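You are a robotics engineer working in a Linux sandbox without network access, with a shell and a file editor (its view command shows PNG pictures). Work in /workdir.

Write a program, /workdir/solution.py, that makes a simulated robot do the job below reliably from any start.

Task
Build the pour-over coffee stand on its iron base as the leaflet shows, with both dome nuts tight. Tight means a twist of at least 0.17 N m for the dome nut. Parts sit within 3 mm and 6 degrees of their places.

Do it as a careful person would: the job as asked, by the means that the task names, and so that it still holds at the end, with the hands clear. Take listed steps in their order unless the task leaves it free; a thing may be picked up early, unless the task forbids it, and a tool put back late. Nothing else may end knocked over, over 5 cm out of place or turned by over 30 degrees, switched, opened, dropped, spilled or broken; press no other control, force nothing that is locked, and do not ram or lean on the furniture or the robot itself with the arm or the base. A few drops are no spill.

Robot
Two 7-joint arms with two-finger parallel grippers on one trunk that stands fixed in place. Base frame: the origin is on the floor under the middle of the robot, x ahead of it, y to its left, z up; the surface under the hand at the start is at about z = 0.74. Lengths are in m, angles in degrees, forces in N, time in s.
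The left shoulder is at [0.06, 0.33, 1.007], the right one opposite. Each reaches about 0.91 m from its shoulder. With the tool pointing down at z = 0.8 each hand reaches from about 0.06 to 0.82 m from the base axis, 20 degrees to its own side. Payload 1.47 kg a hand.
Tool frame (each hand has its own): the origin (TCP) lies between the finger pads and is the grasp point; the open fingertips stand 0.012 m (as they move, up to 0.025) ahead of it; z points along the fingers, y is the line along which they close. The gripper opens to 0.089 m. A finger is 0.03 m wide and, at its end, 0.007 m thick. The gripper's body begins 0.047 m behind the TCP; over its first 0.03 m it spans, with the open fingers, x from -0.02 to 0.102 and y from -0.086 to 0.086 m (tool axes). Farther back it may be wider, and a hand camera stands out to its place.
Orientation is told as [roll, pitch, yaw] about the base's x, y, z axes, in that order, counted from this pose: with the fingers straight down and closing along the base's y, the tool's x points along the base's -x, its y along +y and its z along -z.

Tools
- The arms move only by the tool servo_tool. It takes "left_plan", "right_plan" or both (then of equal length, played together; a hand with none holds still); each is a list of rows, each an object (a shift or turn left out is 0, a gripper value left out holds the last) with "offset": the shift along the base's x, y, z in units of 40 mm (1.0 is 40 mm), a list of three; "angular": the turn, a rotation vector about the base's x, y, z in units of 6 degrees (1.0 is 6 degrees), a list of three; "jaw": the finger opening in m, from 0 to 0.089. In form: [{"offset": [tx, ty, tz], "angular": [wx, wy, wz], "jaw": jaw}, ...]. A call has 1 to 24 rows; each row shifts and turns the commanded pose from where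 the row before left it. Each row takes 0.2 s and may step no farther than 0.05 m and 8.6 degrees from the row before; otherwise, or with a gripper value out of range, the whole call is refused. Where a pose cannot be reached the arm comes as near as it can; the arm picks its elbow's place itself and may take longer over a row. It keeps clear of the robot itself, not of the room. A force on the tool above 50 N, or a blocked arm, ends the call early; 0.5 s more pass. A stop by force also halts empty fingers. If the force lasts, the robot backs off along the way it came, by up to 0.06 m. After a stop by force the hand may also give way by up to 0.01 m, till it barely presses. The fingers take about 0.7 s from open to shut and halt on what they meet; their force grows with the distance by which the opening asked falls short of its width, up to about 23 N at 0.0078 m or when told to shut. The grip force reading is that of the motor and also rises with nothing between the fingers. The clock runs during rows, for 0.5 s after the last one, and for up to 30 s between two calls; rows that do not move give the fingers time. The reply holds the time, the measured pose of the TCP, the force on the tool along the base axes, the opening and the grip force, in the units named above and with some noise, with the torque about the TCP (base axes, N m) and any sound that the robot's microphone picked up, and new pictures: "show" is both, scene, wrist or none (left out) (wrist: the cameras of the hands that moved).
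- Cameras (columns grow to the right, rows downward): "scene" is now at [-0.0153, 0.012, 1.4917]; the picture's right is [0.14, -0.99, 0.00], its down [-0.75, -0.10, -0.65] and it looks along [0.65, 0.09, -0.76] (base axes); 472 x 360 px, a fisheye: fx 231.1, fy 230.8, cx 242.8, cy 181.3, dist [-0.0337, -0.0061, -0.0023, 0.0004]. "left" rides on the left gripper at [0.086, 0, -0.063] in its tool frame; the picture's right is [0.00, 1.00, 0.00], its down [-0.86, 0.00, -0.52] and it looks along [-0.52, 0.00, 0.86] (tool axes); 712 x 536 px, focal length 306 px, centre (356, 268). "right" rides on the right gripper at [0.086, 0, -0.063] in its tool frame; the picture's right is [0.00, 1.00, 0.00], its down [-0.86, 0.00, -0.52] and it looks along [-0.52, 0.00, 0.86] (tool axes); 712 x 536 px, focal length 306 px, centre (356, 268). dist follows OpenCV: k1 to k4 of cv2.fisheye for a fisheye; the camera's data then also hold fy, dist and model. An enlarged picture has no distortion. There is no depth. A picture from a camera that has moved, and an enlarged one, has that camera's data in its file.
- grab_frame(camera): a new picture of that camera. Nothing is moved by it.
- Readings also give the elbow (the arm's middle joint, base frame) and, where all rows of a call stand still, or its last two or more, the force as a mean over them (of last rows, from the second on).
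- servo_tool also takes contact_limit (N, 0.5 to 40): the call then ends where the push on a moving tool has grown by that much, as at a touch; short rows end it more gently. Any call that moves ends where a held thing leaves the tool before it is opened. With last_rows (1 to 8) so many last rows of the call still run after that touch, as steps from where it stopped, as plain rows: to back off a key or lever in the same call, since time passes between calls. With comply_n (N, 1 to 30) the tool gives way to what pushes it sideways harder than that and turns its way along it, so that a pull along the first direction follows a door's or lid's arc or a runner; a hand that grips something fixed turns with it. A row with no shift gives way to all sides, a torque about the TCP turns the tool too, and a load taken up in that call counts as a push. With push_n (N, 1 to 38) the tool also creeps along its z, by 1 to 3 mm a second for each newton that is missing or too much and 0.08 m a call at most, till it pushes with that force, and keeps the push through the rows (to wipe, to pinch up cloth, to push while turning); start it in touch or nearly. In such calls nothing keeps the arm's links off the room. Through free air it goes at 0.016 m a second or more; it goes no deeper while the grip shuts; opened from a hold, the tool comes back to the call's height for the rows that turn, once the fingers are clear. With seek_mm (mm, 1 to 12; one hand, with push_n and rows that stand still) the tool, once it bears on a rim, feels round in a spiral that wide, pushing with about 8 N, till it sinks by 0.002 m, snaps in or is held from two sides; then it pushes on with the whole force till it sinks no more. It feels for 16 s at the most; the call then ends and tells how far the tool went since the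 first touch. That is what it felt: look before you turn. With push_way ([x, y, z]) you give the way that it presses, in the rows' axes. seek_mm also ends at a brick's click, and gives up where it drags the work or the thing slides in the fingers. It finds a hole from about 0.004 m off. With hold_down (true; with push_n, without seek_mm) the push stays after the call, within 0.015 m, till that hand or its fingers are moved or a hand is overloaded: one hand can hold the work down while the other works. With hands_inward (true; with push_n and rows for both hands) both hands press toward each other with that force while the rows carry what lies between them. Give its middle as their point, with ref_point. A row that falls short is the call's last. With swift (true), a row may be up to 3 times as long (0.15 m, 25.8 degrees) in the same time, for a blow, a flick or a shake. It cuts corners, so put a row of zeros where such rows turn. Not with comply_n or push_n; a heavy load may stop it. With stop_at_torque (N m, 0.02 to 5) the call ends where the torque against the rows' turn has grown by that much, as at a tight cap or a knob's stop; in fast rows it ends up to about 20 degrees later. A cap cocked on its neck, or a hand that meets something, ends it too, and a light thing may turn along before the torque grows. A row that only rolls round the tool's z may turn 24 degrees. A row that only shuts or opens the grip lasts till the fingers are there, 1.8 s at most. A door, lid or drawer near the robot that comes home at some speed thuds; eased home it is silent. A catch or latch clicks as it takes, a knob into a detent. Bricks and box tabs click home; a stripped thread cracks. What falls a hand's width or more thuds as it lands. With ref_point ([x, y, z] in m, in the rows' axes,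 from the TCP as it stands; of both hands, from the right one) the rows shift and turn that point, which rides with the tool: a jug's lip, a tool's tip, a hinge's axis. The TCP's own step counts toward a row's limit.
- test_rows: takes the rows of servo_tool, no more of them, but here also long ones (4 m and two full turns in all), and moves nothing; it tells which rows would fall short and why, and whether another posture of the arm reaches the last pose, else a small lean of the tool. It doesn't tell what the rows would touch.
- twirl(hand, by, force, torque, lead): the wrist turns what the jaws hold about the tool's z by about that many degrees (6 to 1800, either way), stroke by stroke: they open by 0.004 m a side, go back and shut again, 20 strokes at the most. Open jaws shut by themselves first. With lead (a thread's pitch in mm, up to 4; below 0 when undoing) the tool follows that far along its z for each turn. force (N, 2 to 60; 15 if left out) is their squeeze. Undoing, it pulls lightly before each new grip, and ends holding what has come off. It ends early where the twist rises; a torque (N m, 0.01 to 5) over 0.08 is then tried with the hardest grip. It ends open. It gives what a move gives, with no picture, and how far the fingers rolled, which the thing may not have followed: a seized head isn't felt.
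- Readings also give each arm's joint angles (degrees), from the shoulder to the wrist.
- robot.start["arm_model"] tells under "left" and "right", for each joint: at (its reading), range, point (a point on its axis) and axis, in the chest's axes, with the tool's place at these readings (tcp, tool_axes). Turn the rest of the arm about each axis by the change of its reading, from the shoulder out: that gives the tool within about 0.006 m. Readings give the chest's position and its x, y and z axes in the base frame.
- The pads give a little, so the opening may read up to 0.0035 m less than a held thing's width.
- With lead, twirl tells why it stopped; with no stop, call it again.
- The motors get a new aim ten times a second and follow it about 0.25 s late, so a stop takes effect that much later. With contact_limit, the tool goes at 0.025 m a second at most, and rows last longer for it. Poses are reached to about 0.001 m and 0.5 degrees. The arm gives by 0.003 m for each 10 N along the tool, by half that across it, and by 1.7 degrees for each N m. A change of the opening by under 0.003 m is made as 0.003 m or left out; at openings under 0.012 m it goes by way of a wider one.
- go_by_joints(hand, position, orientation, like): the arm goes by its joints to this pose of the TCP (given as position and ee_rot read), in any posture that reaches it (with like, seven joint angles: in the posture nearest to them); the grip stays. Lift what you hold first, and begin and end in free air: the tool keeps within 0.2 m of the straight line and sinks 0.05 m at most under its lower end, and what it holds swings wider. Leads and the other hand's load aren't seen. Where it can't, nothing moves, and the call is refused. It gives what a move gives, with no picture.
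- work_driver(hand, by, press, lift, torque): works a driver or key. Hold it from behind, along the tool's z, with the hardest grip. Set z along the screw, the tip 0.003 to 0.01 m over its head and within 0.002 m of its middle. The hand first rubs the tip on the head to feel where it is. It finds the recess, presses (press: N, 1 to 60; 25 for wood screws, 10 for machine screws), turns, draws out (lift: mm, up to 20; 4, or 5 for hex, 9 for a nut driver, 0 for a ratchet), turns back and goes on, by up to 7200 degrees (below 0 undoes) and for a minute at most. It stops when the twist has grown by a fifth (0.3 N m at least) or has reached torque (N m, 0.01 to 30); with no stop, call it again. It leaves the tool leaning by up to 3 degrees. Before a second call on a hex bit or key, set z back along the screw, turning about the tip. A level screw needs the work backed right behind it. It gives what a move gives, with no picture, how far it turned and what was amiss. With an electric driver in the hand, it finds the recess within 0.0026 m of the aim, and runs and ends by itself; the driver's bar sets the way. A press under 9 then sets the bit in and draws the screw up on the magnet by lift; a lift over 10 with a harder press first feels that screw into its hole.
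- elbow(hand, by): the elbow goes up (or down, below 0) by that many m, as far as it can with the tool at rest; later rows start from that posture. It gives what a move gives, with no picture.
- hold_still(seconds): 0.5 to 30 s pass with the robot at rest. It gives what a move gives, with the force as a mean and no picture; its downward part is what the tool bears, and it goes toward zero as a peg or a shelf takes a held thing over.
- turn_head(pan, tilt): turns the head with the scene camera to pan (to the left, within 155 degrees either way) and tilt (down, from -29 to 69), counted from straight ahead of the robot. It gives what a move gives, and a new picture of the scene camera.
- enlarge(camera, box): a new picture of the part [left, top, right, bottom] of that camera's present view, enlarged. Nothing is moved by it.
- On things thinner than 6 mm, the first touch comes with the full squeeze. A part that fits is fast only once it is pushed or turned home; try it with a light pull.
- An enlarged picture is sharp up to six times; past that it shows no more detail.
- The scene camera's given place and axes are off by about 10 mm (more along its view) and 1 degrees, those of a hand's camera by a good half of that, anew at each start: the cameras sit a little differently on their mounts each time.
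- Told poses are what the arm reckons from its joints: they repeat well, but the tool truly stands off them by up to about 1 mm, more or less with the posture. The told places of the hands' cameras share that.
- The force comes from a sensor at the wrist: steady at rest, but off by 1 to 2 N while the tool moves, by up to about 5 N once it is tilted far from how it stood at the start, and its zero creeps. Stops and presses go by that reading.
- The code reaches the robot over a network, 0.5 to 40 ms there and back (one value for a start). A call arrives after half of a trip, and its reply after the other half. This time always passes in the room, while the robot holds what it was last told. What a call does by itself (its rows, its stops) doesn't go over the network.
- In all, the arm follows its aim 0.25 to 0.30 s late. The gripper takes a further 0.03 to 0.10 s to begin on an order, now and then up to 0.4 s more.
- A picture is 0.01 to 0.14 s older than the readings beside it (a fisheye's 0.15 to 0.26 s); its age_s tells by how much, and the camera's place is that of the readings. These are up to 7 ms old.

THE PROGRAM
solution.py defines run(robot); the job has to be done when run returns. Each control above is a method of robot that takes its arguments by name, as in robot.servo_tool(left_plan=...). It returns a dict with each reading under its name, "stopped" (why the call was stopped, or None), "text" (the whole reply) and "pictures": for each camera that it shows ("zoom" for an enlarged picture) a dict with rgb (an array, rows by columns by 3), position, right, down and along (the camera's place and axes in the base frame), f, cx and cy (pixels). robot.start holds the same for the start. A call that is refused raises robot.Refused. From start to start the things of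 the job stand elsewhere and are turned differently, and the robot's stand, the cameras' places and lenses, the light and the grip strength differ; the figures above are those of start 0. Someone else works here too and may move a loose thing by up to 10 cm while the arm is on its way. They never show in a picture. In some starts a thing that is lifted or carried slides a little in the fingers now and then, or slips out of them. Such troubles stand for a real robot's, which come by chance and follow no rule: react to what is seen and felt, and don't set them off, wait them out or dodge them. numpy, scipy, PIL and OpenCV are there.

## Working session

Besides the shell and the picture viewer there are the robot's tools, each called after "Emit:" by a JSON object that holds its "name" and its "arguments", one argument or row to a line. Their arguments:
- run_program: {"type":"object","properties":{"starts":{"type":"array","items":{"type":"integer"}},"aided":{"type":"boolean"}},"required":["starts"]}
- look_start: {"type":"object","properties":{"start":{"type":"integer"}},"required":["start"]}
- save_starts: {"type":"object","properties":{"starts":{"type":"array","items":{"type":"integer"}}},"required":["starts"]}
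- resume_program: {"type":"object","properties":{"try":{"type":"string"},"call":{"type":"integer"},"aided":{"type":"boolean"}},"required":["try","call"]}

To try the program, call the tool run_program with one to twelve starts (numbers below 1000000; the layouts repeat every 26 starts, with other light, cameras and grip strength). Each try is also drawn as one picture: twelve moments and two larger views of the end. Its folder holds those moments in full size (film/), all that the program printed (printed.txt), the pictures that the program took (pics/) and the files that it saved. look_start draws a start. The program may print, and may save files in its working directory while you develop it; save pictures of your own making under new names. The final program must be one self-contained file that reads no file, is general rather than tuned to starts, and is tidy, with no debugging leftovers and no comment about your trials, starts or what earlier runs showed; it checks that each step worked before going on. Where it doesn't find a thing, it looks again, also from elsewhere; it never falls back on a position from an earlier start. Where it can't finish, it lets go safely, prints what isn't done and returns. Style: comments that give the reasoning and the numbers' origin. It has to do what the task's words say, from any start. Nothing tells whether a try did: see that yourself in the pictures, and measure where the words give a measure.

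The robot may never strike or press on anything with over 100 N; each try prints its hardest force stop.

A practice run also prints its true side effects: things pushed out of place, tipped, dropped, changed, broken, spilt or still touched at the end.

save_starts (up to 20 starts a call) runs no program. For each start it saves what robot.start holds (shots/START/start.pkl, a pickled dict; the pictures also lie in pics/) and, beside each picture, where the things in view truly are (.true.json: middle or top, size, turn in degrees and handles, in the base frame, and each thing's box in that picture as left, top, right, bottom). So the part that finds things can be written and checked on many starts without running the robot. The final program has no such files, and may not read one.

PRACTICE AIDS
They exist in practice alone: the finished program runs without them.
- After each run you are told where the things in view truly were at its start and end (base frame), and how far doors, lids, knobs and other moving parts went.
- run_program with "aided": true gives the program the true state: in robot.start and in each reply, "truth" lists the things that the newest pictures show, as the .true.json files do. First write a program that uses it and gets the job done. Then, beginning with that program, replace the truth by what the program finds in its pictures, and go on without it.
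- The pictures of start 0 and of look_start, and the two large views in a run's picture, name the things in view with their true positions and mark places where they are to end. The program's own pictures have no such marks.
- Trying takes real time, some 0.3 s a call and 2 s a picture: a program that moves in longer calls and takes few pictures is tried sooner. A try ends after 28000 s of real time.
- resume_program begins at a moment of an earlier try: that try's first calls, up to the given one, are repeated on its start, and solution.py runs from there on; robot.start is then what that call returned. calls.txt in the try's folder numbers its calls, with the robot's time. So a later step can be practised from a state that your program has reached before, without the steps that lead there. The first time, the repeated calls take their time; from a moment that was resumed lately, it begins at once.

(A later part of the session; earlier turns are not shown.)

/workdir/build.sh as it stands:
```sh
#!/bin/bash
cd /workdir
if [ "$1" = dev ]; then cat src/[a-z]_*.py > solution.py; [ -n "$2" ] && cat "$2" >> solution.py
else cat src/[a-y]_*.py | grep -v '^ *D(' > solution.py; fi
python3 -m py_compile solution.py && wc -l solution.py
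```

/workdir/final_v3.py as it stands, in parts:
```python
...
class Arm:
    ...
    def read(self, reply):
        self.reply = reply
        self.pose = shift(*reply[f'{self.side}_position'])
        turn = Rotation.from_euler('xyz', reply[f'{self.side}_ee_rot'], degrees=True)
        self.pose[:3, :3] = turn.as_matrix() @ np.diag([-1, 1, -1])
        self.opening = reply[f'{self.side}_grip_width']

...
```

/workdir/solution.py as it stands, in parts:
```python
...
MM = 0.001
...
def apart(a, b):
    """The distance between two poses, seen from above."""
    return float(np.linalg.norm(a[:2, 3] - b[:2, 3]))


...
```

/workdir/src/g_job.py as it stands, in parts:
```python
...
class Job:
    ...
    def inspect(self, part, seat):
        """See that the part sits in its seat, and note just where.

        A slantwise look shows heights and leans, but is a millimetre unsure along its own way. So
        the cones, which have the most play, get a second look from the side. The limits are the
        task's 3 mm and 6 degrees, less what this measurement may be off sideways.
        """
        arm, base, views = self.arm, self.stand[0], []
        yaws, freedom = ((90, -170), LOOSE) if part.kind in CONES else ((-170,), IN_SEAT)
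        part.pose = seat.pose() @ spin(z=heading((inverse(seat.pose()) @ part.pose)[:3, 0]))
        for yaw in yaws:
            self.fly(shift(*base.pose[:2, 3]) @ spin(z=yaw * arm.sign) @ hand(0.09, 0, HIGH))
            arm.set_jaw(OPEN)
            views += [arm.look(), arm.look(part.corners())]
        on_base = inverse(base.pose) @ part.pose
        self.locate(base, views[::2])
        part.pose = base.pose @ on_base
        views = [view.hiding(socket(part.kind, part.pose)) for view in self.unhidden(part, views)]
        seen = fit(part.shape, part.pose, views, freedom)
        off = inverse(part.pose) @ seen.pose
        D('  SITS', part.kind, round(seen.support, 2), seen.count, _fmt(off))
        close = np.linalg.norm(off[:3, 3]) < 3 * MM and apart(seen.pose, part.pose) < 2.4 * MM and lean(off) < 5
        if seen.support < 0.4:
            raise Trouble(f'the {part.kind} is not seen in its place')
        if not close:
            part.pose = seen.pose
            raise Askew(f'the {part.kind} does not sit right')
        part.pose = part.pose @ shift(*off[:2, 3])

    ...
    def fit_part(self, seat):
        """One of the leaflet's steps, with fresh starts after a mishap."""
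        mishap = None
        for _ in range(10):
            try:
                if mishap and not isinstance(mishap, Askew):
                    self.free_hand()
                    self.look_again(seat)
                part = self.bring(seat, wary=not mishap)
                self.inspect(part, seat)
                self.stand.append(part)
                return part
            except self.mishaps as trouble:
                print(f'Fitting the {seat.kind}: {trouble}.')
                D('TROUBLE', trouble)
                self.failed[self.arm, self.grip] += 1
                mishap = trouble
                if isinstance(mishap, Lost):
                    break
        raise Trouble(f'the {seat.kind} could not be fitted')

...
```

Emit:
{"name": "run_program", "arguments": {
  "starts": [15614,16655,17696,18737,19778,20819,21860]
}}

```text
start 15614: the program ran to its end; ended at 758 s after 311 calls; force stops 0; side effects: none; picture: runs/043_start15614/film.png
truly, at the start (base frame, m): iron stand base middle [0.649, 0.029, 0.759], turned -87.0 degrees; walnut post middle [0.748, 0.012, 0.814], turned -86.0 degrees; walnut post middle [0.753, -0.048, 0.814], turned -86.0 degrees; glass beaker middle [0.406, 0.176, 0.786], turned -4.0 degrees; brass bridge middle [0.538, -0.017, 0.758], turned -90.0 degrees; teal dripper middle [0.596, -0.191, 0.773], turned 95.0 degrees; mesh filter middle [0.732, -0.183, 0.772], turned -27.0 degrees; dome nut middle [0.544, 0.144, 0.75], turned -16.0 degrees; dome nut middle [0.478, 0.227, 0.75], turned -169.0 degrees; red tape gun middle [0.569, 0.454, 0.769], turned 10.0 degrees; crank grip middle [0.565, -0.288, 0.758], turned -90.0 degrees; bridge rest middle [0.538, -0.017, 0.747], turned -90.0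 degrees; crank nut middle [0.645, -0.278, 0.749], turned -90.0 degrees; mill crank middle [0.565, -0.391, 0.751], turned -90.0 degrees; crank spacer middle [0.645, -0.335, 0.744], turned -90.0 degrees; grind setting ring middle [0.645, -0.4, 0.75], turned -90.0 degrees
truly, at the end (base frame, m): iron stand base middle [0.649, 0.029, 0.759], turned -87.0 degrees; walnut post middle [0.652, -0.047, 0.82], turned -89.0 degrees; walnut post middle [0.645, 0.105, 0.82], turned -180.0 degrees; glass beaker middle [0.648, 0.029, 0.8], turned -34.0 degrees; brass bridge middle [0.648, 0.029, 0.87], turned -87.0 degrees; teal dripper middle [0.648, 0.03, 0.895], turned 158.0 degrees; mesh filter middle [0.647, 0.029, 0.91], turned -11.0 degrees; dome nut middle [0.652, -0.047, 0.884], turned -54.0 degrees; dome nut middle [0.645, 0.105, 0.884], turned 153.0 degrees; brown carton back bottom flap middle [0.436, 0.67, 0.751], turned to 0.0 degrees (shut 90.0, open 0.0); brown carton back wall middle [0.525, 0.67, 0.751], turned to 178.0 degrees (shut 90.0, open 0.0); brown carton front bottom flap middle [0.436, 0.81, 0.742], turned to 0.0 degrees (shut 90.0, open 0.0); ring burr middle [0.56, -0.628, 0.75], turned -90.0 degrees; brown carton left bottom flap middle [0.44, 0.84, 0.748], turned to 0.0 degrees (shut 90.0, open 0.0); grounds drawer middle [0.597, -0.725, 0.762], turned -90.0 degrees; brown carton back top flap middle [0.614, 0.67, 0.751], turned to 0.0 degrees (shut 90.0, open 0.0)
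truly, parts that move: brown carton back bottom flap turns from 90 (shut) to 0 (open) degrees: 0 at the start, 0 to 0 on the way, 0 at the end; brown carton right bottom flap turns from 90 (shut) to 0 (open) degrees: -0 at the start, -0 to -0 on the way, -0 at the end; brown carton back wall turns from 90 (shut) to 0 (open) degrees: 178 at the start, 178 to 178 on the way, 178 at the end; brown carton right wall turns from 90 (shut) to 0 (open) degrees: 2 at the start, 2 to 2 on the way, 2 at the end; brown carton front bottom flap turns from 90 (shut) to 0 (open) degrees: 0 at the start, 0 to 0 on the way, 0 at the end; brown carton left bottom flap turns from 90 (shut) to 0 (open) degrees: 0 at the start, 0 to 0 on the way, 0 at the end; brown carton back top flap turns from 90 (shut) to 0 (open) degrees: 0 at the start, 0 to 0 on the way, 0 at the end
The stand is built.

start 16655: the program ran to its end; ended at 831 s after 358 calls; force stops 0; side effects: none; picture: runs/043_start16655/film.png
truly, at the start (base frame, m): iron stand base middle [0.664, -0.007, 0.759], turned -81.0 degrees; walnut post middle [0.775, 0.09, 0.814], turned -90.0 degrees; walnut post middle [0.775, 0.03, 0.814], turned -90.0 degrees; glass beaker middle [0.648, 0.194, 0.786], turned 128.0 degrees; brass bridge middle [0.535, 0.091, 0.758], turned -91.0 degrees; teal dripper middle [0.473, -0.203, 0.773], turned -26.0 degrees; mesh filter middle [0.714, -0.176, 0.772], turned -3.0 degrees; dome nut middle [0.589, 0.294, 0.75], turned -97.0 degrees; dome nut middle [0.728, 0.27, 0.75], turned 87.0 degrees; crank grip middle [0.565, -0.288, 0.758], turned -90.0 degrees; bridge rest middle [0.535, 0.091, 0.747], turned -91.0 degrees; red tape gun middle [0.569,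 0.454, 0.769], turned 10.0 degrees; crank nut middle [0.645, -0.278, 0.749], turned -90.0 degrees; mill crank middle [0.565, -0.391, 0.751], turned -90.0 degrees; crank spacer middle [0.645, -0.335, 0.744], turned -90.0 degrees; grind setting ring middle [0.645, -0.4, 0.75], turned -90.0 degrees
truly, at the end (base frame, m): iron stand base middle [0.664, -0.007, 0.759], turned -81.0 degrees; walnut post middle [0.652, 0.068, 0.82], turned -83.0 degrees; walnut post middle [0.676, -0.082, 0.82], turned -82.0 degrees; glass beaker middle [0.664, -0.007, 0.8], turned 95.0 degrees; brass bridge middle [0.664, -0.007, 0.87], turned -81.0 degrees; teal dripper middle [0.663, -0.007, 0.895], turned 14.0 degrees; mesh filter middle [0.663, -0.007, 0.91], turned -23.0 degrees; dome nut middle [0.652, 0.068, 0.884], turned -82.0 degrees; dome nut middle [0.676, -0.082, 0.884], turned -19.0 degrees; brown carton back bottom flap middle [0.436, 0.67, 0.751], turned to 0.0 degrees (shut 90.0, open 0.0); brown carton back wall middle [0.525, 0.67, 0.751], turned to 178.0 degrees (shut 90.0, open 0.0); brown carton front bottom flap middle [0.436, 0.81, 0.742], turned to 0.0 degrees (shut 90.0, open 0.0); ring burr middle [0.56, -0.628, 0.75], turned -90.0 degrees; brown carton left bottom flap middle [0.44, 0.84, 0.748], turned to 0.0 degrees (shut 90.0, open 0.0); grounds drawer middle [0.597, -0.725, 0.762], turned -90.0 degrees; brown carton back top flap middle [0.614, 0.67, 0.751], turned to 0.0 degrees (shut 90.0, open 0.0)
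truly, parts that move: brown carton back bottom flap turns from 90 (shut) to 0 (open) degrees: 0 at the start, 0 to 0 on the way, 0 at the end; brown carton right bottom flap turns from 90 (shut) to 0 (open) degrees: -0 at the start, -0 to -0 on the way, -0 at the end; brown carton back wall turns from 90 (shut) to 0 (open) degrees: 178 at the start, 178 to 178 on the way, 178 at the end; brown carton right wall turns from 90 (shut) to 0 (open) degrees: 2 at the start, 2 to 2 on the way, 2 at the end; brown carton front bottom flap turns from 90 (shut) to 0 (open) degrees: 0 at the start, 0 to 0 on the way, 0 at the end; brown carton left bottom flap turns from 90 (shut) to 0 (open) degrees: 0 at the start, 0 to 0 on the way, 0 at the end; brown carton right top flap turns from 90 (shut) to 0 (open) degrees: -0 at the start, -0 to -0 on the way, -0 at the end; brown carton back top flap turns from 90 (shut) to 0 (open) degrees: 0 at the start, 0 to 0 on the way, 0 at the end
Fitting the nut: a part slipped out of the left hand.
The stand is built.

start 17696: the program ran to its end; ended at 751 s after 308 calls; force stops 0; side effects: none; picture: runs/043_start17696/film.png
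truly, at the start (base frame, m): iron stand base middle [0.652, -0.057, 0.759], turned -93.0 degrees; walnut post middle [0.763, 0.074, 0.814], turned -93.0 degrees; walnut post middle [0.76, 0.014, 0.814], turned -93.0 degrees; glass beaker middle [0.444, 0.121, 0.786], turned 40.0 degrees; brass bridge middle [0.531, -0.095, 0.758], turned -102.0 degrees; teal dripper middle [0.531, -0.292, 0.773], turned -165.0 degrees; mesh filter middle [0.664, -0.25, 0.772], turned 75.0 degrees; dome nut middle [0.602, 0.135, 0.75], turned -119.0 degrees; dome nut middle [0.519, 0.068, 0.75], turned 105.0 degrees; bridge rest middle [0.531, -0.095, 0.747], turned -102.0 degrees; crank grip middle [0.565, -0.388, 0.758], turned -90.0 degrees; red tape gun middle [0.569, 0.354, 0.769], turned 10.0 degrees; crank nut middle [0.645, -0.378, 0.749], turned -90.0 degrees; mill crank middle [0.565, -0.491, 0.751], turned -90.0 degrees; crank spacer middle [0.645, -0.435, 0.744], turned -90.0 degrees; post holder middle [0.761, 0.044, 0.756], turned -93.0 degrees
truly, at the end (base frame, m): iron stand base middle [0.652, -0.057, 0.759], turned -93.0 degrees; walnut post middle [0.649, -0.132, 0.82], turned -94.0 degrees; walnut post middle [0.656, 0.019, 0.82], turned -95.0 degrees; glass beaker middle [0.652, -0.057, 0.8], turned 51.0 degrees; brass bridge middle [0.652, -0.057, 0.87], turned -92.0 degrees; teal dripper middle [0.652, -0.056, 0.895], turned -124.0 degrees; mesh filter middle [0.653, -0.056, 0.91], turned 71.0 degrees; dome nut middle [0.656, 0.019, 0.884], turned -162.0 degrees; dome nut middle [0.649, -0.132, 0.884], turned 50.0 degrees; brown carton back bottom flap middle [0.436, 0.57, 0.751], turned to 0.0 degrees (shut 90.0, open 0.0); brown carton front bottom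 flap middle [0.436, 0.71, 0.742], turned to 0.0 degrees (shut 90.0, open 0.0); brown carton left bottom flap middle [0.44, 0.74, 0.748], turned to 0.0 degrees (shut 90.0, open 0.0); brown carton back wall middle [0.525, 0.57, 0.751], turned to 178.0 degrees (shut 90.0, open 0.0); brown carton left wall middle [0.525, 0.74, 0.748], turned to 2.0 degrees (shut 90.0, open 0.0); ring burr middle [0.56, -0.728, 0.75], turned -90.0 degrees; mill crank middle [0.565, -0.491, 0.751], turned -90.0 degrees
truly, parts that move: brown carton right top flap turns from 90 (shut) to 0 (open) degrees: -0 at the start, -0 to -0 on the way, -0 at the end; brown carton right wall turns from 90 (shut) to 0 (open) degrees: 2 at the start, 2 to 2 on the way, 2 at the end; brown carton back top flap turns from 90 (shut) to 0 (open) degrees: 0 at the start, 0 to 0 on the way, 0 at the end; brown carton back bottom flap turns from 90 (shut) to 0 (open) degrees: 0 at the start, 0 to 0 on the way, 0 at the end; brown carton right bottom flap turns from 90 (shut) to 0 (open) degrees: -0 at the start, -0 to -0 on the way, -0 at the end; brown carton front bottom flap turns from 90 (shut) to 0 (open) degrees: 0 at the start, 0 to 0 on the way, 0 at the end; brown carton left bottom flap turns from 90 (shut) to 0 (open) degrees: 0 at the start, 0 to 0 on the way, 0 at the end; brown carton back wall turns from 90 (shut) to 0 (open) degrees: 178 at the start, 178 to 178 on the way, 178 at the end
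The stand is built.

start 18737: the program ran to its end; ended at 1120 s after 524 calls; force stops 0; side effects: none; picture: runs/043_start18737/film.png
truly, at the start (base frame, m): iron stand base middle [0.659, -0.036, 0.759], turned -95.0 degrees; walnut post middle [0.778, 0.051, 0.814], turned -94.0 degrees; walnut post middle [0.774, -0.009, 0.814], turned -94.0 degrees; glass beaker middle [0.63, 0.198, 0.786], turned 29.0 degrees; brass bridge middle [0.521, -0.021, 0.758], turned -100.0 degrees; teal dripper middle [0.597, -0.234, 0.773], turned -171.0 degrees; mesh filter middle [0.756, -0.209, 0.772], turned -84.0 degrees; dome nut middle [0.496, 0.24, 0.75], turned -30.0 degrees; dome nut middle [0.39, 0.062, 0.75], turned -130.0 degrees; crank grip middle [0.565, -0.338, 0.758], turned -90.0 degrees; bridge rest middle [0.521, -0.021, 0.747], turned -100.0 degrees; crank nut middle [0.645, -0.328, 0.749], turned -90.0 degrees; crank spacer middle [0.645, -0.385, 0.744], turned -90.0 degrees; mill crank middle [0.565, -0.441, 0.751], turned -90.0 degrees; spoked bearing ring middle [0.725, -0.348, 0.75], turned -90.0 degrees; grind setting ring middle [0.645, -0.45, 0.75], turned -90.0 degrees
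truly, at the end (base frame, m): iron stand base middle [0.659, -0.036, 0.759], turned -95.0 degrees; walnut post middle [0.652, -0.112, 0.82], turned -96.0 degrees; walnut post middle [0.665, 0.04, 0.82], turned -97.0 degrees; glass beaker middle [0.658, -0.036, 0.8], turned -19.0 degrees; brass bridge middle [0.658, -0.037, 0.87], turned -95.0 degrees; teal dripper middle [0.658, -0.036, 0.895], turned -161.0 degrees; mesh filter middle [0.657, -0.034, 0.91], turned -168.0 degrees; dome nut middle [0.665, 0.04, 0.884], turned -28.0 degrees; dome nut middle [0.652, -0.112, 0.884], turned 177.0 degrees; brown carton back bottom flap middle [0.436, 0.62, 0.751], turned to 0.0 degrees (shut 90.0, open 0.0); brown carton right bottom flap middle [0.44, 0.59, 0.744], turned to -0.0 degrees (shut 90.0, open 0.0); brown carton front bottom flap middle [0.436, 0.76, 0.742], turned to 0.0 degrees (shut 90.0, open 0.0); brown carton back wall middle [0.525, 0.62, 0.751], turned to 178.0 degrees (shut 90.0, open 0.0); brown carton left bottom flap middle [0.44, 0.79, 0.748], turned to 0.0 degrees (shut 90.0, open 0.0); brown carton right wall middle [0.525, 0.59, 0.744], turned to 2.0 degrees (shut 90.0, open 0.0); ring burr middle [0.56, -0.678, 0.75], turned -90.0 degrees
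truly, parts that move: brown carton back bottom flap turns from 90 (shut) to 0 (open) degrees: 0 at the start, 0 to 0 on the way, 0 at the end; brown carton right bottom flap turns from 90 (shut) to 0 (open) degrees: -0 at the start, -0 to -0 on the way, -0 at the end; brown carton front bottom flap turns from 90 (shut) to 0 (open) degrees: 0 at the start, 0 to 0 on the way, 0 at the end; brown carton back wall turns from 90 (shut) to 0 (open) degrees: 178 at the start, 178 to 178 on the way, 178 at the end; brown carton left bottom flap turns from 90 (shut) to 0 (open) degrees: 0 at the start, 0 to 0 on the way, 0 at the end; brown carton right wall turns from 90 (shut) to 0 (open) degrees: 2 at the start, 2 to 2 on the way, 2 at the end; brown carton right top flap turns from 90 (shut) to 0 (open) degrees: -0 at the start, -0 to -0 on the way, -0 at the end; brown carton back top flap turns from 90 (shut) to 0 (open) degrees: 0 at the start, 0 to 0 on the way, 0 at the end
Fitting the nut: a part slipped out of the right hand.
Fitting the filter: a part slipped out of the right hand.
Fitting the filter: the filter is not where it was.
Fitting the filter: a part slipped out of the left hand.
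The stand is built.

start 19778: the program ran to its end; ended at 747 s after 307 calls; force stops 0; side effects: none; picture: runs/043_start19778/film.png
truly, at the start (base frame, m): iron stand base middle [0.661, 0.067, 0.759], turned -86.0 degrees; walnut post middle [0.768, 0.114, 0.814], turned -91.0 degrees; walnut post middle [0.767, 0.054, 0.814], turned -91.0 degrees; glass beaker middle [0.739, 0.267, 0.786], turned -27.0 degrees; brass bridge middle [0.539, -0.003, 0.758], turned -98.0 degrees; teal dripper middle [0.55, -0.172, 0.773], turned 19.0 degrees; mesh filter middle [0.7, -0.122, 0.772], turned -98.0 degrees; dome nut middle [0.44, 0.054, 0.75], turned 83.0 degrees; dome nut middle [0.537, 0.155, 0.75], turned -53.0 degrees; crank grip middle [0.565, -0.288, 0.758], turned -90.0 degrees; bridge rest middle [0.539, -0.003, 0.747], turned -98.0 degrees; crank nut middle [0.645, -0.278, 0.749], turned -90.0 degrees; mill crank middle [0.565, -0.391, 0.751], turned -90.0 degrees; crank spacer middle [0.645, -0.335, 0.744], turned -90.0 degrees; grind setting ring middle [0.645, -0.4, 0.75], turned -90.0 degrees; spoked bearing ring middle [0.725, -0.298, 0.75], turned -90.0 degrees
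truly, at the end (base frame, m): iron stand base middle [0.661, 0.067, 0.759], turned -86.0 degrees; walnut post middle [0.655, 0.142, 0.82], turned 2.0 degrees; walnut post middle [0.667, -0.009, 0.82], turned -87.0 degrees; glass beaker middle [0.661, 0.066, 0.8], turned -80.0 degrees; brass bridge middle [0.661, 0.066, 0.87], turned -85.0 degrees; teal dripper middle [0.66, 0.067, 0.895], turned 21.0 degrees; mesh filter middle [0.66, 0.066, 0.91], turned -108.0 degrees; dome nut middle [0.667, -0.009, 0.884], turned 47.0 degrees; dome nut middle [0.655, 0.142, 0.884], turned -41.0 degrees; brown carton back bottom flap middle [0.436, 0.67, 0.751], turned to 0.0 degrees (shut 90.0, open 0.0); brown carton back wall middle [0.525, 0.67, 0.751], turned to 178.0 degrees (shut 90.0, open 0.0); brown carton front bottom flap middle [0.436, 0.81, 0.742], turned to 0.0 degrees (shut 90.0, open 0.0); ring burr middle [0.56, -0.628, 0.75], turned -90.0 degrees; brown carton left bottom flap middle [0.44, 0.84, 0.748], turned to 0.0 degrees (shut 90.0, open 0.0); grounds drawer middle [0.597, -0.725, 0.762], turned -90.0 degrees; brown carton back top flap middle [0.614, 0.67, 0.751], turned to 0.0 degrees (shut 90.0, open 0.0)
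truly, parts that move: brown carton back bottom flap turns from 90 (shut) to 0 (open) degrees: 0 at the start, 0 to 0 on the way, 0 at the end; brown carton right bottom flap turns from 90 (shut) to 0 (open) degrees: -0 at the start, -0 to -0 on the way, -0 at the end; brown carton back wall turns from 90 (shut) to 0 (open) degrees: 178 at the start, 178 to 178 on the way, 178 at the end; brown carton right wall turns from 90 (shut) to 0 (open) degrees: 2 at the start, 2 to 2 on the way, 2 at the end; brown carton front bottom flap turns from 90 (shut) to 0 (open) degrees: 0 at the start, 0 to 0 on the way, 0 at the end; brown carton left bottom flap turns from 90 (shut) to 0 (open) degrees: 0 at the start, 0 to 0 on the way, 0 at the end; brown carton right top flap turns from 90 (shut) to 0 (open) degrees: -0 at the start, -0 to -0 on the way, -0 at the end; brown carton back top flap turns from 90 (shut) to 0 (open) degrees: 0 at the start, 0 to 0 on the way, 0 at the end
The stand is built.

start 20819: the program ran to its end; ended at 781 s after 329 calls; force stops 0; side effects: none; picture: runs/043_start20819/film.png
truly, at the start (base frame, m): iron stand base middle [0.68, 0.036, 0.759], turned -90.0 degrees; walnut post middle [0.775, 0.09, 0.814], turned -90.0 degrees; walnut post middle [0.775, 0.03, 0.814], turned -90.0 degrees; glass beaker middle [0.752, 0.245, 0.786], turned 69.0 degrees; brass bridge middle [0.548, 0.004, 0.758], turned -84.0 degrees; teal dripper middle [0.609, -0.176, 0.773], turned 8.0 degrees; mesh filter middle [0.745, -0.155, 0.772], turned -78.0 degrees; dome nut middle [0.504, 0.24, 0.75], turned 8.0 degrees; dome nut middle [0.663, 0.239, 0.75], turned -56.0 degrees; crank grip middle [0.565, -0.288, 0.758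], turned -90.0 degrees; crank nut middle [0.645, -0.278, 0.749], turned -90.0 degrees; crank spacer middle [0.645, -0.335, 0.744], turned -90.0 degrees; mill crank middle [0.565, -0.391, 0.751], turned -90.0 degrees; grind setting ring middle [0.645, -0.4, 0.75], turned -90.0 degrees; spoked bearing ring middle [0.725, -0.298, 0.75], turned -90.0 degrees; copper hopper middle [0.735, -0.39, 0.767], turned -90.0 degrees
truly, at the end (base frame, m): iron stand base middle [0.68, 0.036, 0.759], turned -90.0 degrees; walnut post middle [0.68, 0.112, 0.82], turned -92.0 degrees; walnut post middle [0.68, -0.04, 0.82], turned -92.0 degrees; glass beaker middle [0.681, 0.036, 0.8], turned 10.0 degrees; brass bridge middle [0.68, 0.036, 0.87], turned -90.0 degrees; teal dripper middle [0.68, 0.035, 0.895], turned 100.0 degrees; mesh filter middle [0.679, 0.034, 0.91], turned -81.0 degrees; dome nut middle [0.68, -0.04, 0.884], turned -78.0 degrees; dome nut middle [0.68, 0.112, 0.884], turned -94.0 degrees; brown carton back bottom flap middle [0.436, 0.67, 0.751], turned to 0.0 degrees (shut 90.0, open 0.0); brown carton back wall middle [0.525, 0.67, 0.751], turned to 178.0 degrees (shut 90.0, open 0.0); brown carton front bottom flap middle [0.436, 0.81, 0.742], turned to 0.0 degrees (shut 90.0, open 0.0); ring burr middle [0.56, -0.628, 0.75], turned -90.0 degrees; brown carton left bottom flap middle [0.44, 0.84, 0.748], turned to 0.0 degrees (shut 90.0, open 0.0); grounds drawer middle [0.597, -0.725, 0.762], turned -90.0 degrees; brown carton back top flap middle [0.614, 0.67, 0.751], turned to 0.0 degrees (shut 90.0, open 0.0)
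truly, parts that move: brown carton back bottom flap turns from 90 (shut) to 0 (open) degrees: 0 at the start, 0 to 0 on the way, 0 at the end; brown carton right bottom flap turns from 90 (shut) to 0 (open) degrees: -0 at the start, -0 to -0 on the way, -0 at the end; brown carton back wall turns from 90 (shut) to 0 (open) degrees: 178 at the start, 178 to 178 on the way, 178 at the end; brown carton front bottom flap turns from 90 (shut) to 0 (open) degrees: 0 at the start, 0 to 0 on the way, 0 at the end; brown carton left bottom flap turns from 90 (shut) to 0 (open) degrees: 0 at the start, 0 to 0 on the way, 0 at the end; brown carton right top flap turns from 90 (shut) to 0 (open) degrees: -0 at the start, -0 to -0 on the way, -0 at the end; brown carton right wall turns from 90 (shut) to 0 (open) degrees: 2 at the start, 2 to 2 on the way, 2 at the end; brown carton back top flap turns from 90 (shut) to 0 (open) degrees: 0 at the start, 0 to 0 on the way, 0 at the end
The stand is built.

start 21860: the program ran to its end; ended at 897 s after 410 calls; force stops 0; side effects: none; picture: runs/043_start21860/film.png
truly, at the start (base frame, m): iron stand base middle [0.651, 0.012, 0.759], turned -95.0 degrees; walnut post middle [0.772, 0.088, 0.814], turned -91.0 degrees; walnut post middle [0.771, 0.028, 0.814], turned -91.0 degrees; glass beaker middle [0.491, 0.204, 0.786], turned 88.0 degrees; brass bridge middle [0.53, -0.004, 0.758], turned -95.0 degrees; teal dripper middle [0.394, -0.072, 0.773], turned -80.0 degrees; mesh filter middle [0.706, -0.174, 0.772], turned -3.0 degrees; dome nut middle [0.629, 0.241, 0.75], turned 20.0 degrees; dome nut middle [0.43, 0.128, 0.75], turned 102.0 degrees; crank grip middle [0.565, -0.288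, 0.758], turned -90.0 degrees; crank nut middle [0.645, -0.278, 0.749], turned -90.0 degrees; bridge rest middle [0.53, -0.004, 0.747], turned -95.0 degrees; crank spacer middle [0.645, -0.335, 0.744], turned -90.0 degrees; mill crank middle [0.565, -0.391, 0.751], turned -90.0 degrees; spoked bearing ring middle [0.725, -0.298, 0.75], turned -90.0 degrees; grind setting ring middle [0.645, -0.4, 0.75], turned -90.0 degrees
truly, at the end (base frame, m): iron stand base middle [0.651, 0.012, 0.759], turned -95.0 degrees; walnut post middle [0.645, -0.064, 0.82], turned -96.0 degrees; walnut post middle [0.658, 0.087, 0.82], turned -97.0 degrees; glass beaker middle [0.652, 0.012, 0.8], turned 99.0 degrees; brass bridge middle [0.651, 0.012, 0.87], turned -95.0 degrees; teal dripper middle [0.65, 0.012, 0.895], turned -26.0 degrees; mesh filter middle [0.652, 0.011, 0.91], turned 108.0 degrees; dome nut middle [0.658, 0.087, 0.884], turned -41.0 degrees; dome nut middle [0.645, -0.064, 0.884], turned 57.0 degrees; brown carton back bottom flap middle [0.436, 0.67, 0.751], turned to 0.0 degrees (shut 90.0, open 0.0); brown carton right bottom flap middle [0.44, 0.64, 0.744], turned to -0.0 degrees (shut 90.0, open 0.0); brown carton back wall middle [0.525, 0.67, 0.751], turned to 178.0 degrees (shut 90.0, open 0.0); brown carton right wall middle [0.525, 0.64, 0.744], turned to 2.0 degrees (shut 90.0, open 0.0); brown carton front bottom flap middle [0.436, 0.81, 0.742], turned to 0.0 degrees (shut 90.0, open 0.0); ring burr middle [0.56, -0.628, 0.75], turned -90.0 degrees; brown carton left bottom flap middle [0.44, 0.84, 0.748], turned to 0.0 degrees (shut 90.0, open 0.0)
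truly, parts that move: brown carton back bottom flap turns from 90 (shut) to 0 (open) degrees: 0 at the start, 0 to 0 on the way, 0 at the end; brown carton right bottom flap turns from 90 (shut) to 0 (open) degrees: -0 at the start, -0 to -0 on the way, -0 at the end; brown carton back wall turns from 90 (shut) to 0 (open) degrees: 178 at the start, 178 to 178 on the way, 178 at the end; brown carton right wall turns from 90 (shut) to 0 (open) degrees: 2 at the start, 2 to 2 on the way, 2 at the end; brown carton front bottom flap turns from 90 (shut) to 0 (open) degrees: 0 at the start, 0 to 0 on the way, 0 at the end; brown carton left bottom flap turns from 90 (shut) to 0 (open) degrees: 0 at the start, 0 to 0 on the way, 0 at the end; brown carton back top flap turns from 90 (shut) to 0 (open) degrees: 0 at the start, 0 to 0 on the way, 0 at the end; brown carton right top flap turns from 90 (shut) to 0 (open) degrees: -0 at the start, -0 to -0 on the way, -0 at the end
Fitting the nut: a part slipped out of the left hand.
Fitting the filter: a part slipped out of the right hand.
The stand is built.
```

```bash
cd /workdir; rm -rf tmp/pics18737; cp -r runs/043_start18737/pics tmp/pics18737; rm -rf runs/043*/pics; python3 - <<'E'
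import re,glob,numpy as np,collections
d=collections.defaultdict(list)
for f in glob.glob('/workdir/runs/03[4-9]*/log.txt')+glob.glob('/workdir/runs/04*/log.txt'):
    for m in re.finditer(r'SITS (\w+) (\S+) \S+ \((\S+) (\S+) (\S+)\)',open(f).read()):
        if float(m[2])>0.4 and abs(float(m[5]))<3: d[m[1]].append(np.hypot(float(m[3]),float(m[4])))
for k,v in d.items(): v=np.sort(v); print(k,len(v),'mean',v.mean().round(2),'top',v[-8:].round(1))
E
ls tmp/pics18737 | grep png | tail -8; cat tmp/t25.py | head -30
```

```text
post 32 mean 0.19 top [0.3 0.3 0.4 0.4 0.4 0.4 0.4 0.7]
beaker 16 mean 0.55 top [0.4 0.5 0.5 0.6 0.7 1.  1.1 1.6]
bridge 16 mean 0.45 top [0.4 0.4 0.5 0.5 0.5 0.7 0.8 1.1]
nut 27 mean 0.35 top [0.5 0.6 0.7 0.7 0.7 0.8 0.9 1. ]
dripper 15 mean 0.84 top [0.8 0.9 0.9 1.1 1.2 1.3 1.3 1.6]
filter 66 mean 1.17 top [1.9 1.9 2.  2.  2.1 2.2 2.4 2.8]
545_right.png
546_zoom.png
550_right.png
557_right.png
569_right.png
570_zoom.png
573_right.png
574_zoom.png
import sys; sys.path.insert(0,'/workdir')
from dbg import *
from lib import *
import re,ast,collections
E=collections.defaultdict(list); B=[]
for run in sorted(glob.glob("runs/02[0-4]*/data.pkl")+glob.glob('runs/033*/data.pkl')+glob.glob('runs/035*/data.pkl')):
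    run=run.split('/')[1]; log=open(f'runs/{run}/log.txt').read().split('\n'); V,F=load(run)
    start=int(run.split('start')[1]); tb=[T for k,T in truth(start) if k=='base'][0]; seen=0
    for i,l in enumerate(log):
        if not l.startswith('  SITS'): continue
        kind=l.split()[1]
        if kind=='filter':
            seen+=1
            if seen>1: continue
        n=int(log[i-1].split('#')[1].split()[0]); f=F[n]; fb=F[n-1]; base=fb[7]
        views=[fitview(V,f,j) for j in range(len(f[4]))]; g=f[3]
        p=fit(SHAPES[kind],g,views,(5,5,10,3,3,3)); h=middle(kind)
        nom=apply(base,apply(inverse(base),g[:3,3])*[kind in('post','nut'),0,1])
        E[kind].append(np.r_[((p.pose@h)[:3,3]-nom-h[:3,3])*1e3,lean(p.pose),((f[7]@h)[:3,3]-nom-h[:3,3])*1e3,(base-tb)[:3,3]*1e3])
for k,e in E.items():
    e=np.array(e); print('%-8s'%k,len(e),'wide',e[:,:4].mean(0).round(1),e[:,:4].std(0).round(1),'now',e[:,4:7].mean(0).round(1),e[:,4:7].std(0).round(1),'base-truth',e[:,7:].mean(0).round(1),e[:,7:].std(0).round(1))
```

```bash
cd /workdir; python3 - <<'E'
p='src/g_job.py'; s=open(p).read()
old="apart(seen.pose, part.pose) < 2.4 * MM"; assert old in s
s=s.replace(old,"apart(seen.pose, part.pose) < 2 * MM")
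old="task's 3 mm and 6 degrees, less what this measurement may be off sideways."; assert old in s
s=s.replace(old,"task's 3 mm and 6 degrees, less 1 mm sideways and 1 degree for this measurement's own error.")
old='''        mishap = None
        for _ in range(10):'''; assert old in s
s=s.replace(old,old.replace('10','15'))
open(p,'w').write(s)
E
./build.sh; grep -n -E '\bD\(|_fmt|truth' solution.py; awk 'length>120' solution.py; cp solution.py final_v4.py; diff final_v3.py final_v4.py
```

```text
1617 solution.py
1292c1292
<         task's 3 mm and 6 degrees, less what this measurement may be off sideways.
---
>         task's 3 mm and 6 degrees, less 1 mm sideways and 1 degree for this measurement's own error.
1307c1307
<         close = np.linalg.norm(off[:3, 3]) < 3 * MM and apart(seen.pose, part.pose) < 2.4 * MM and lean(off) < 5
---
>         close = np.linalg.norm(off[:3, 3]) < 3 * MM and apart(seen.pose, part.pose) < 2 * MM and lean(off) < 5
1561c1561
<         for _ in range(10):
---
>         for _ in range(15):
```

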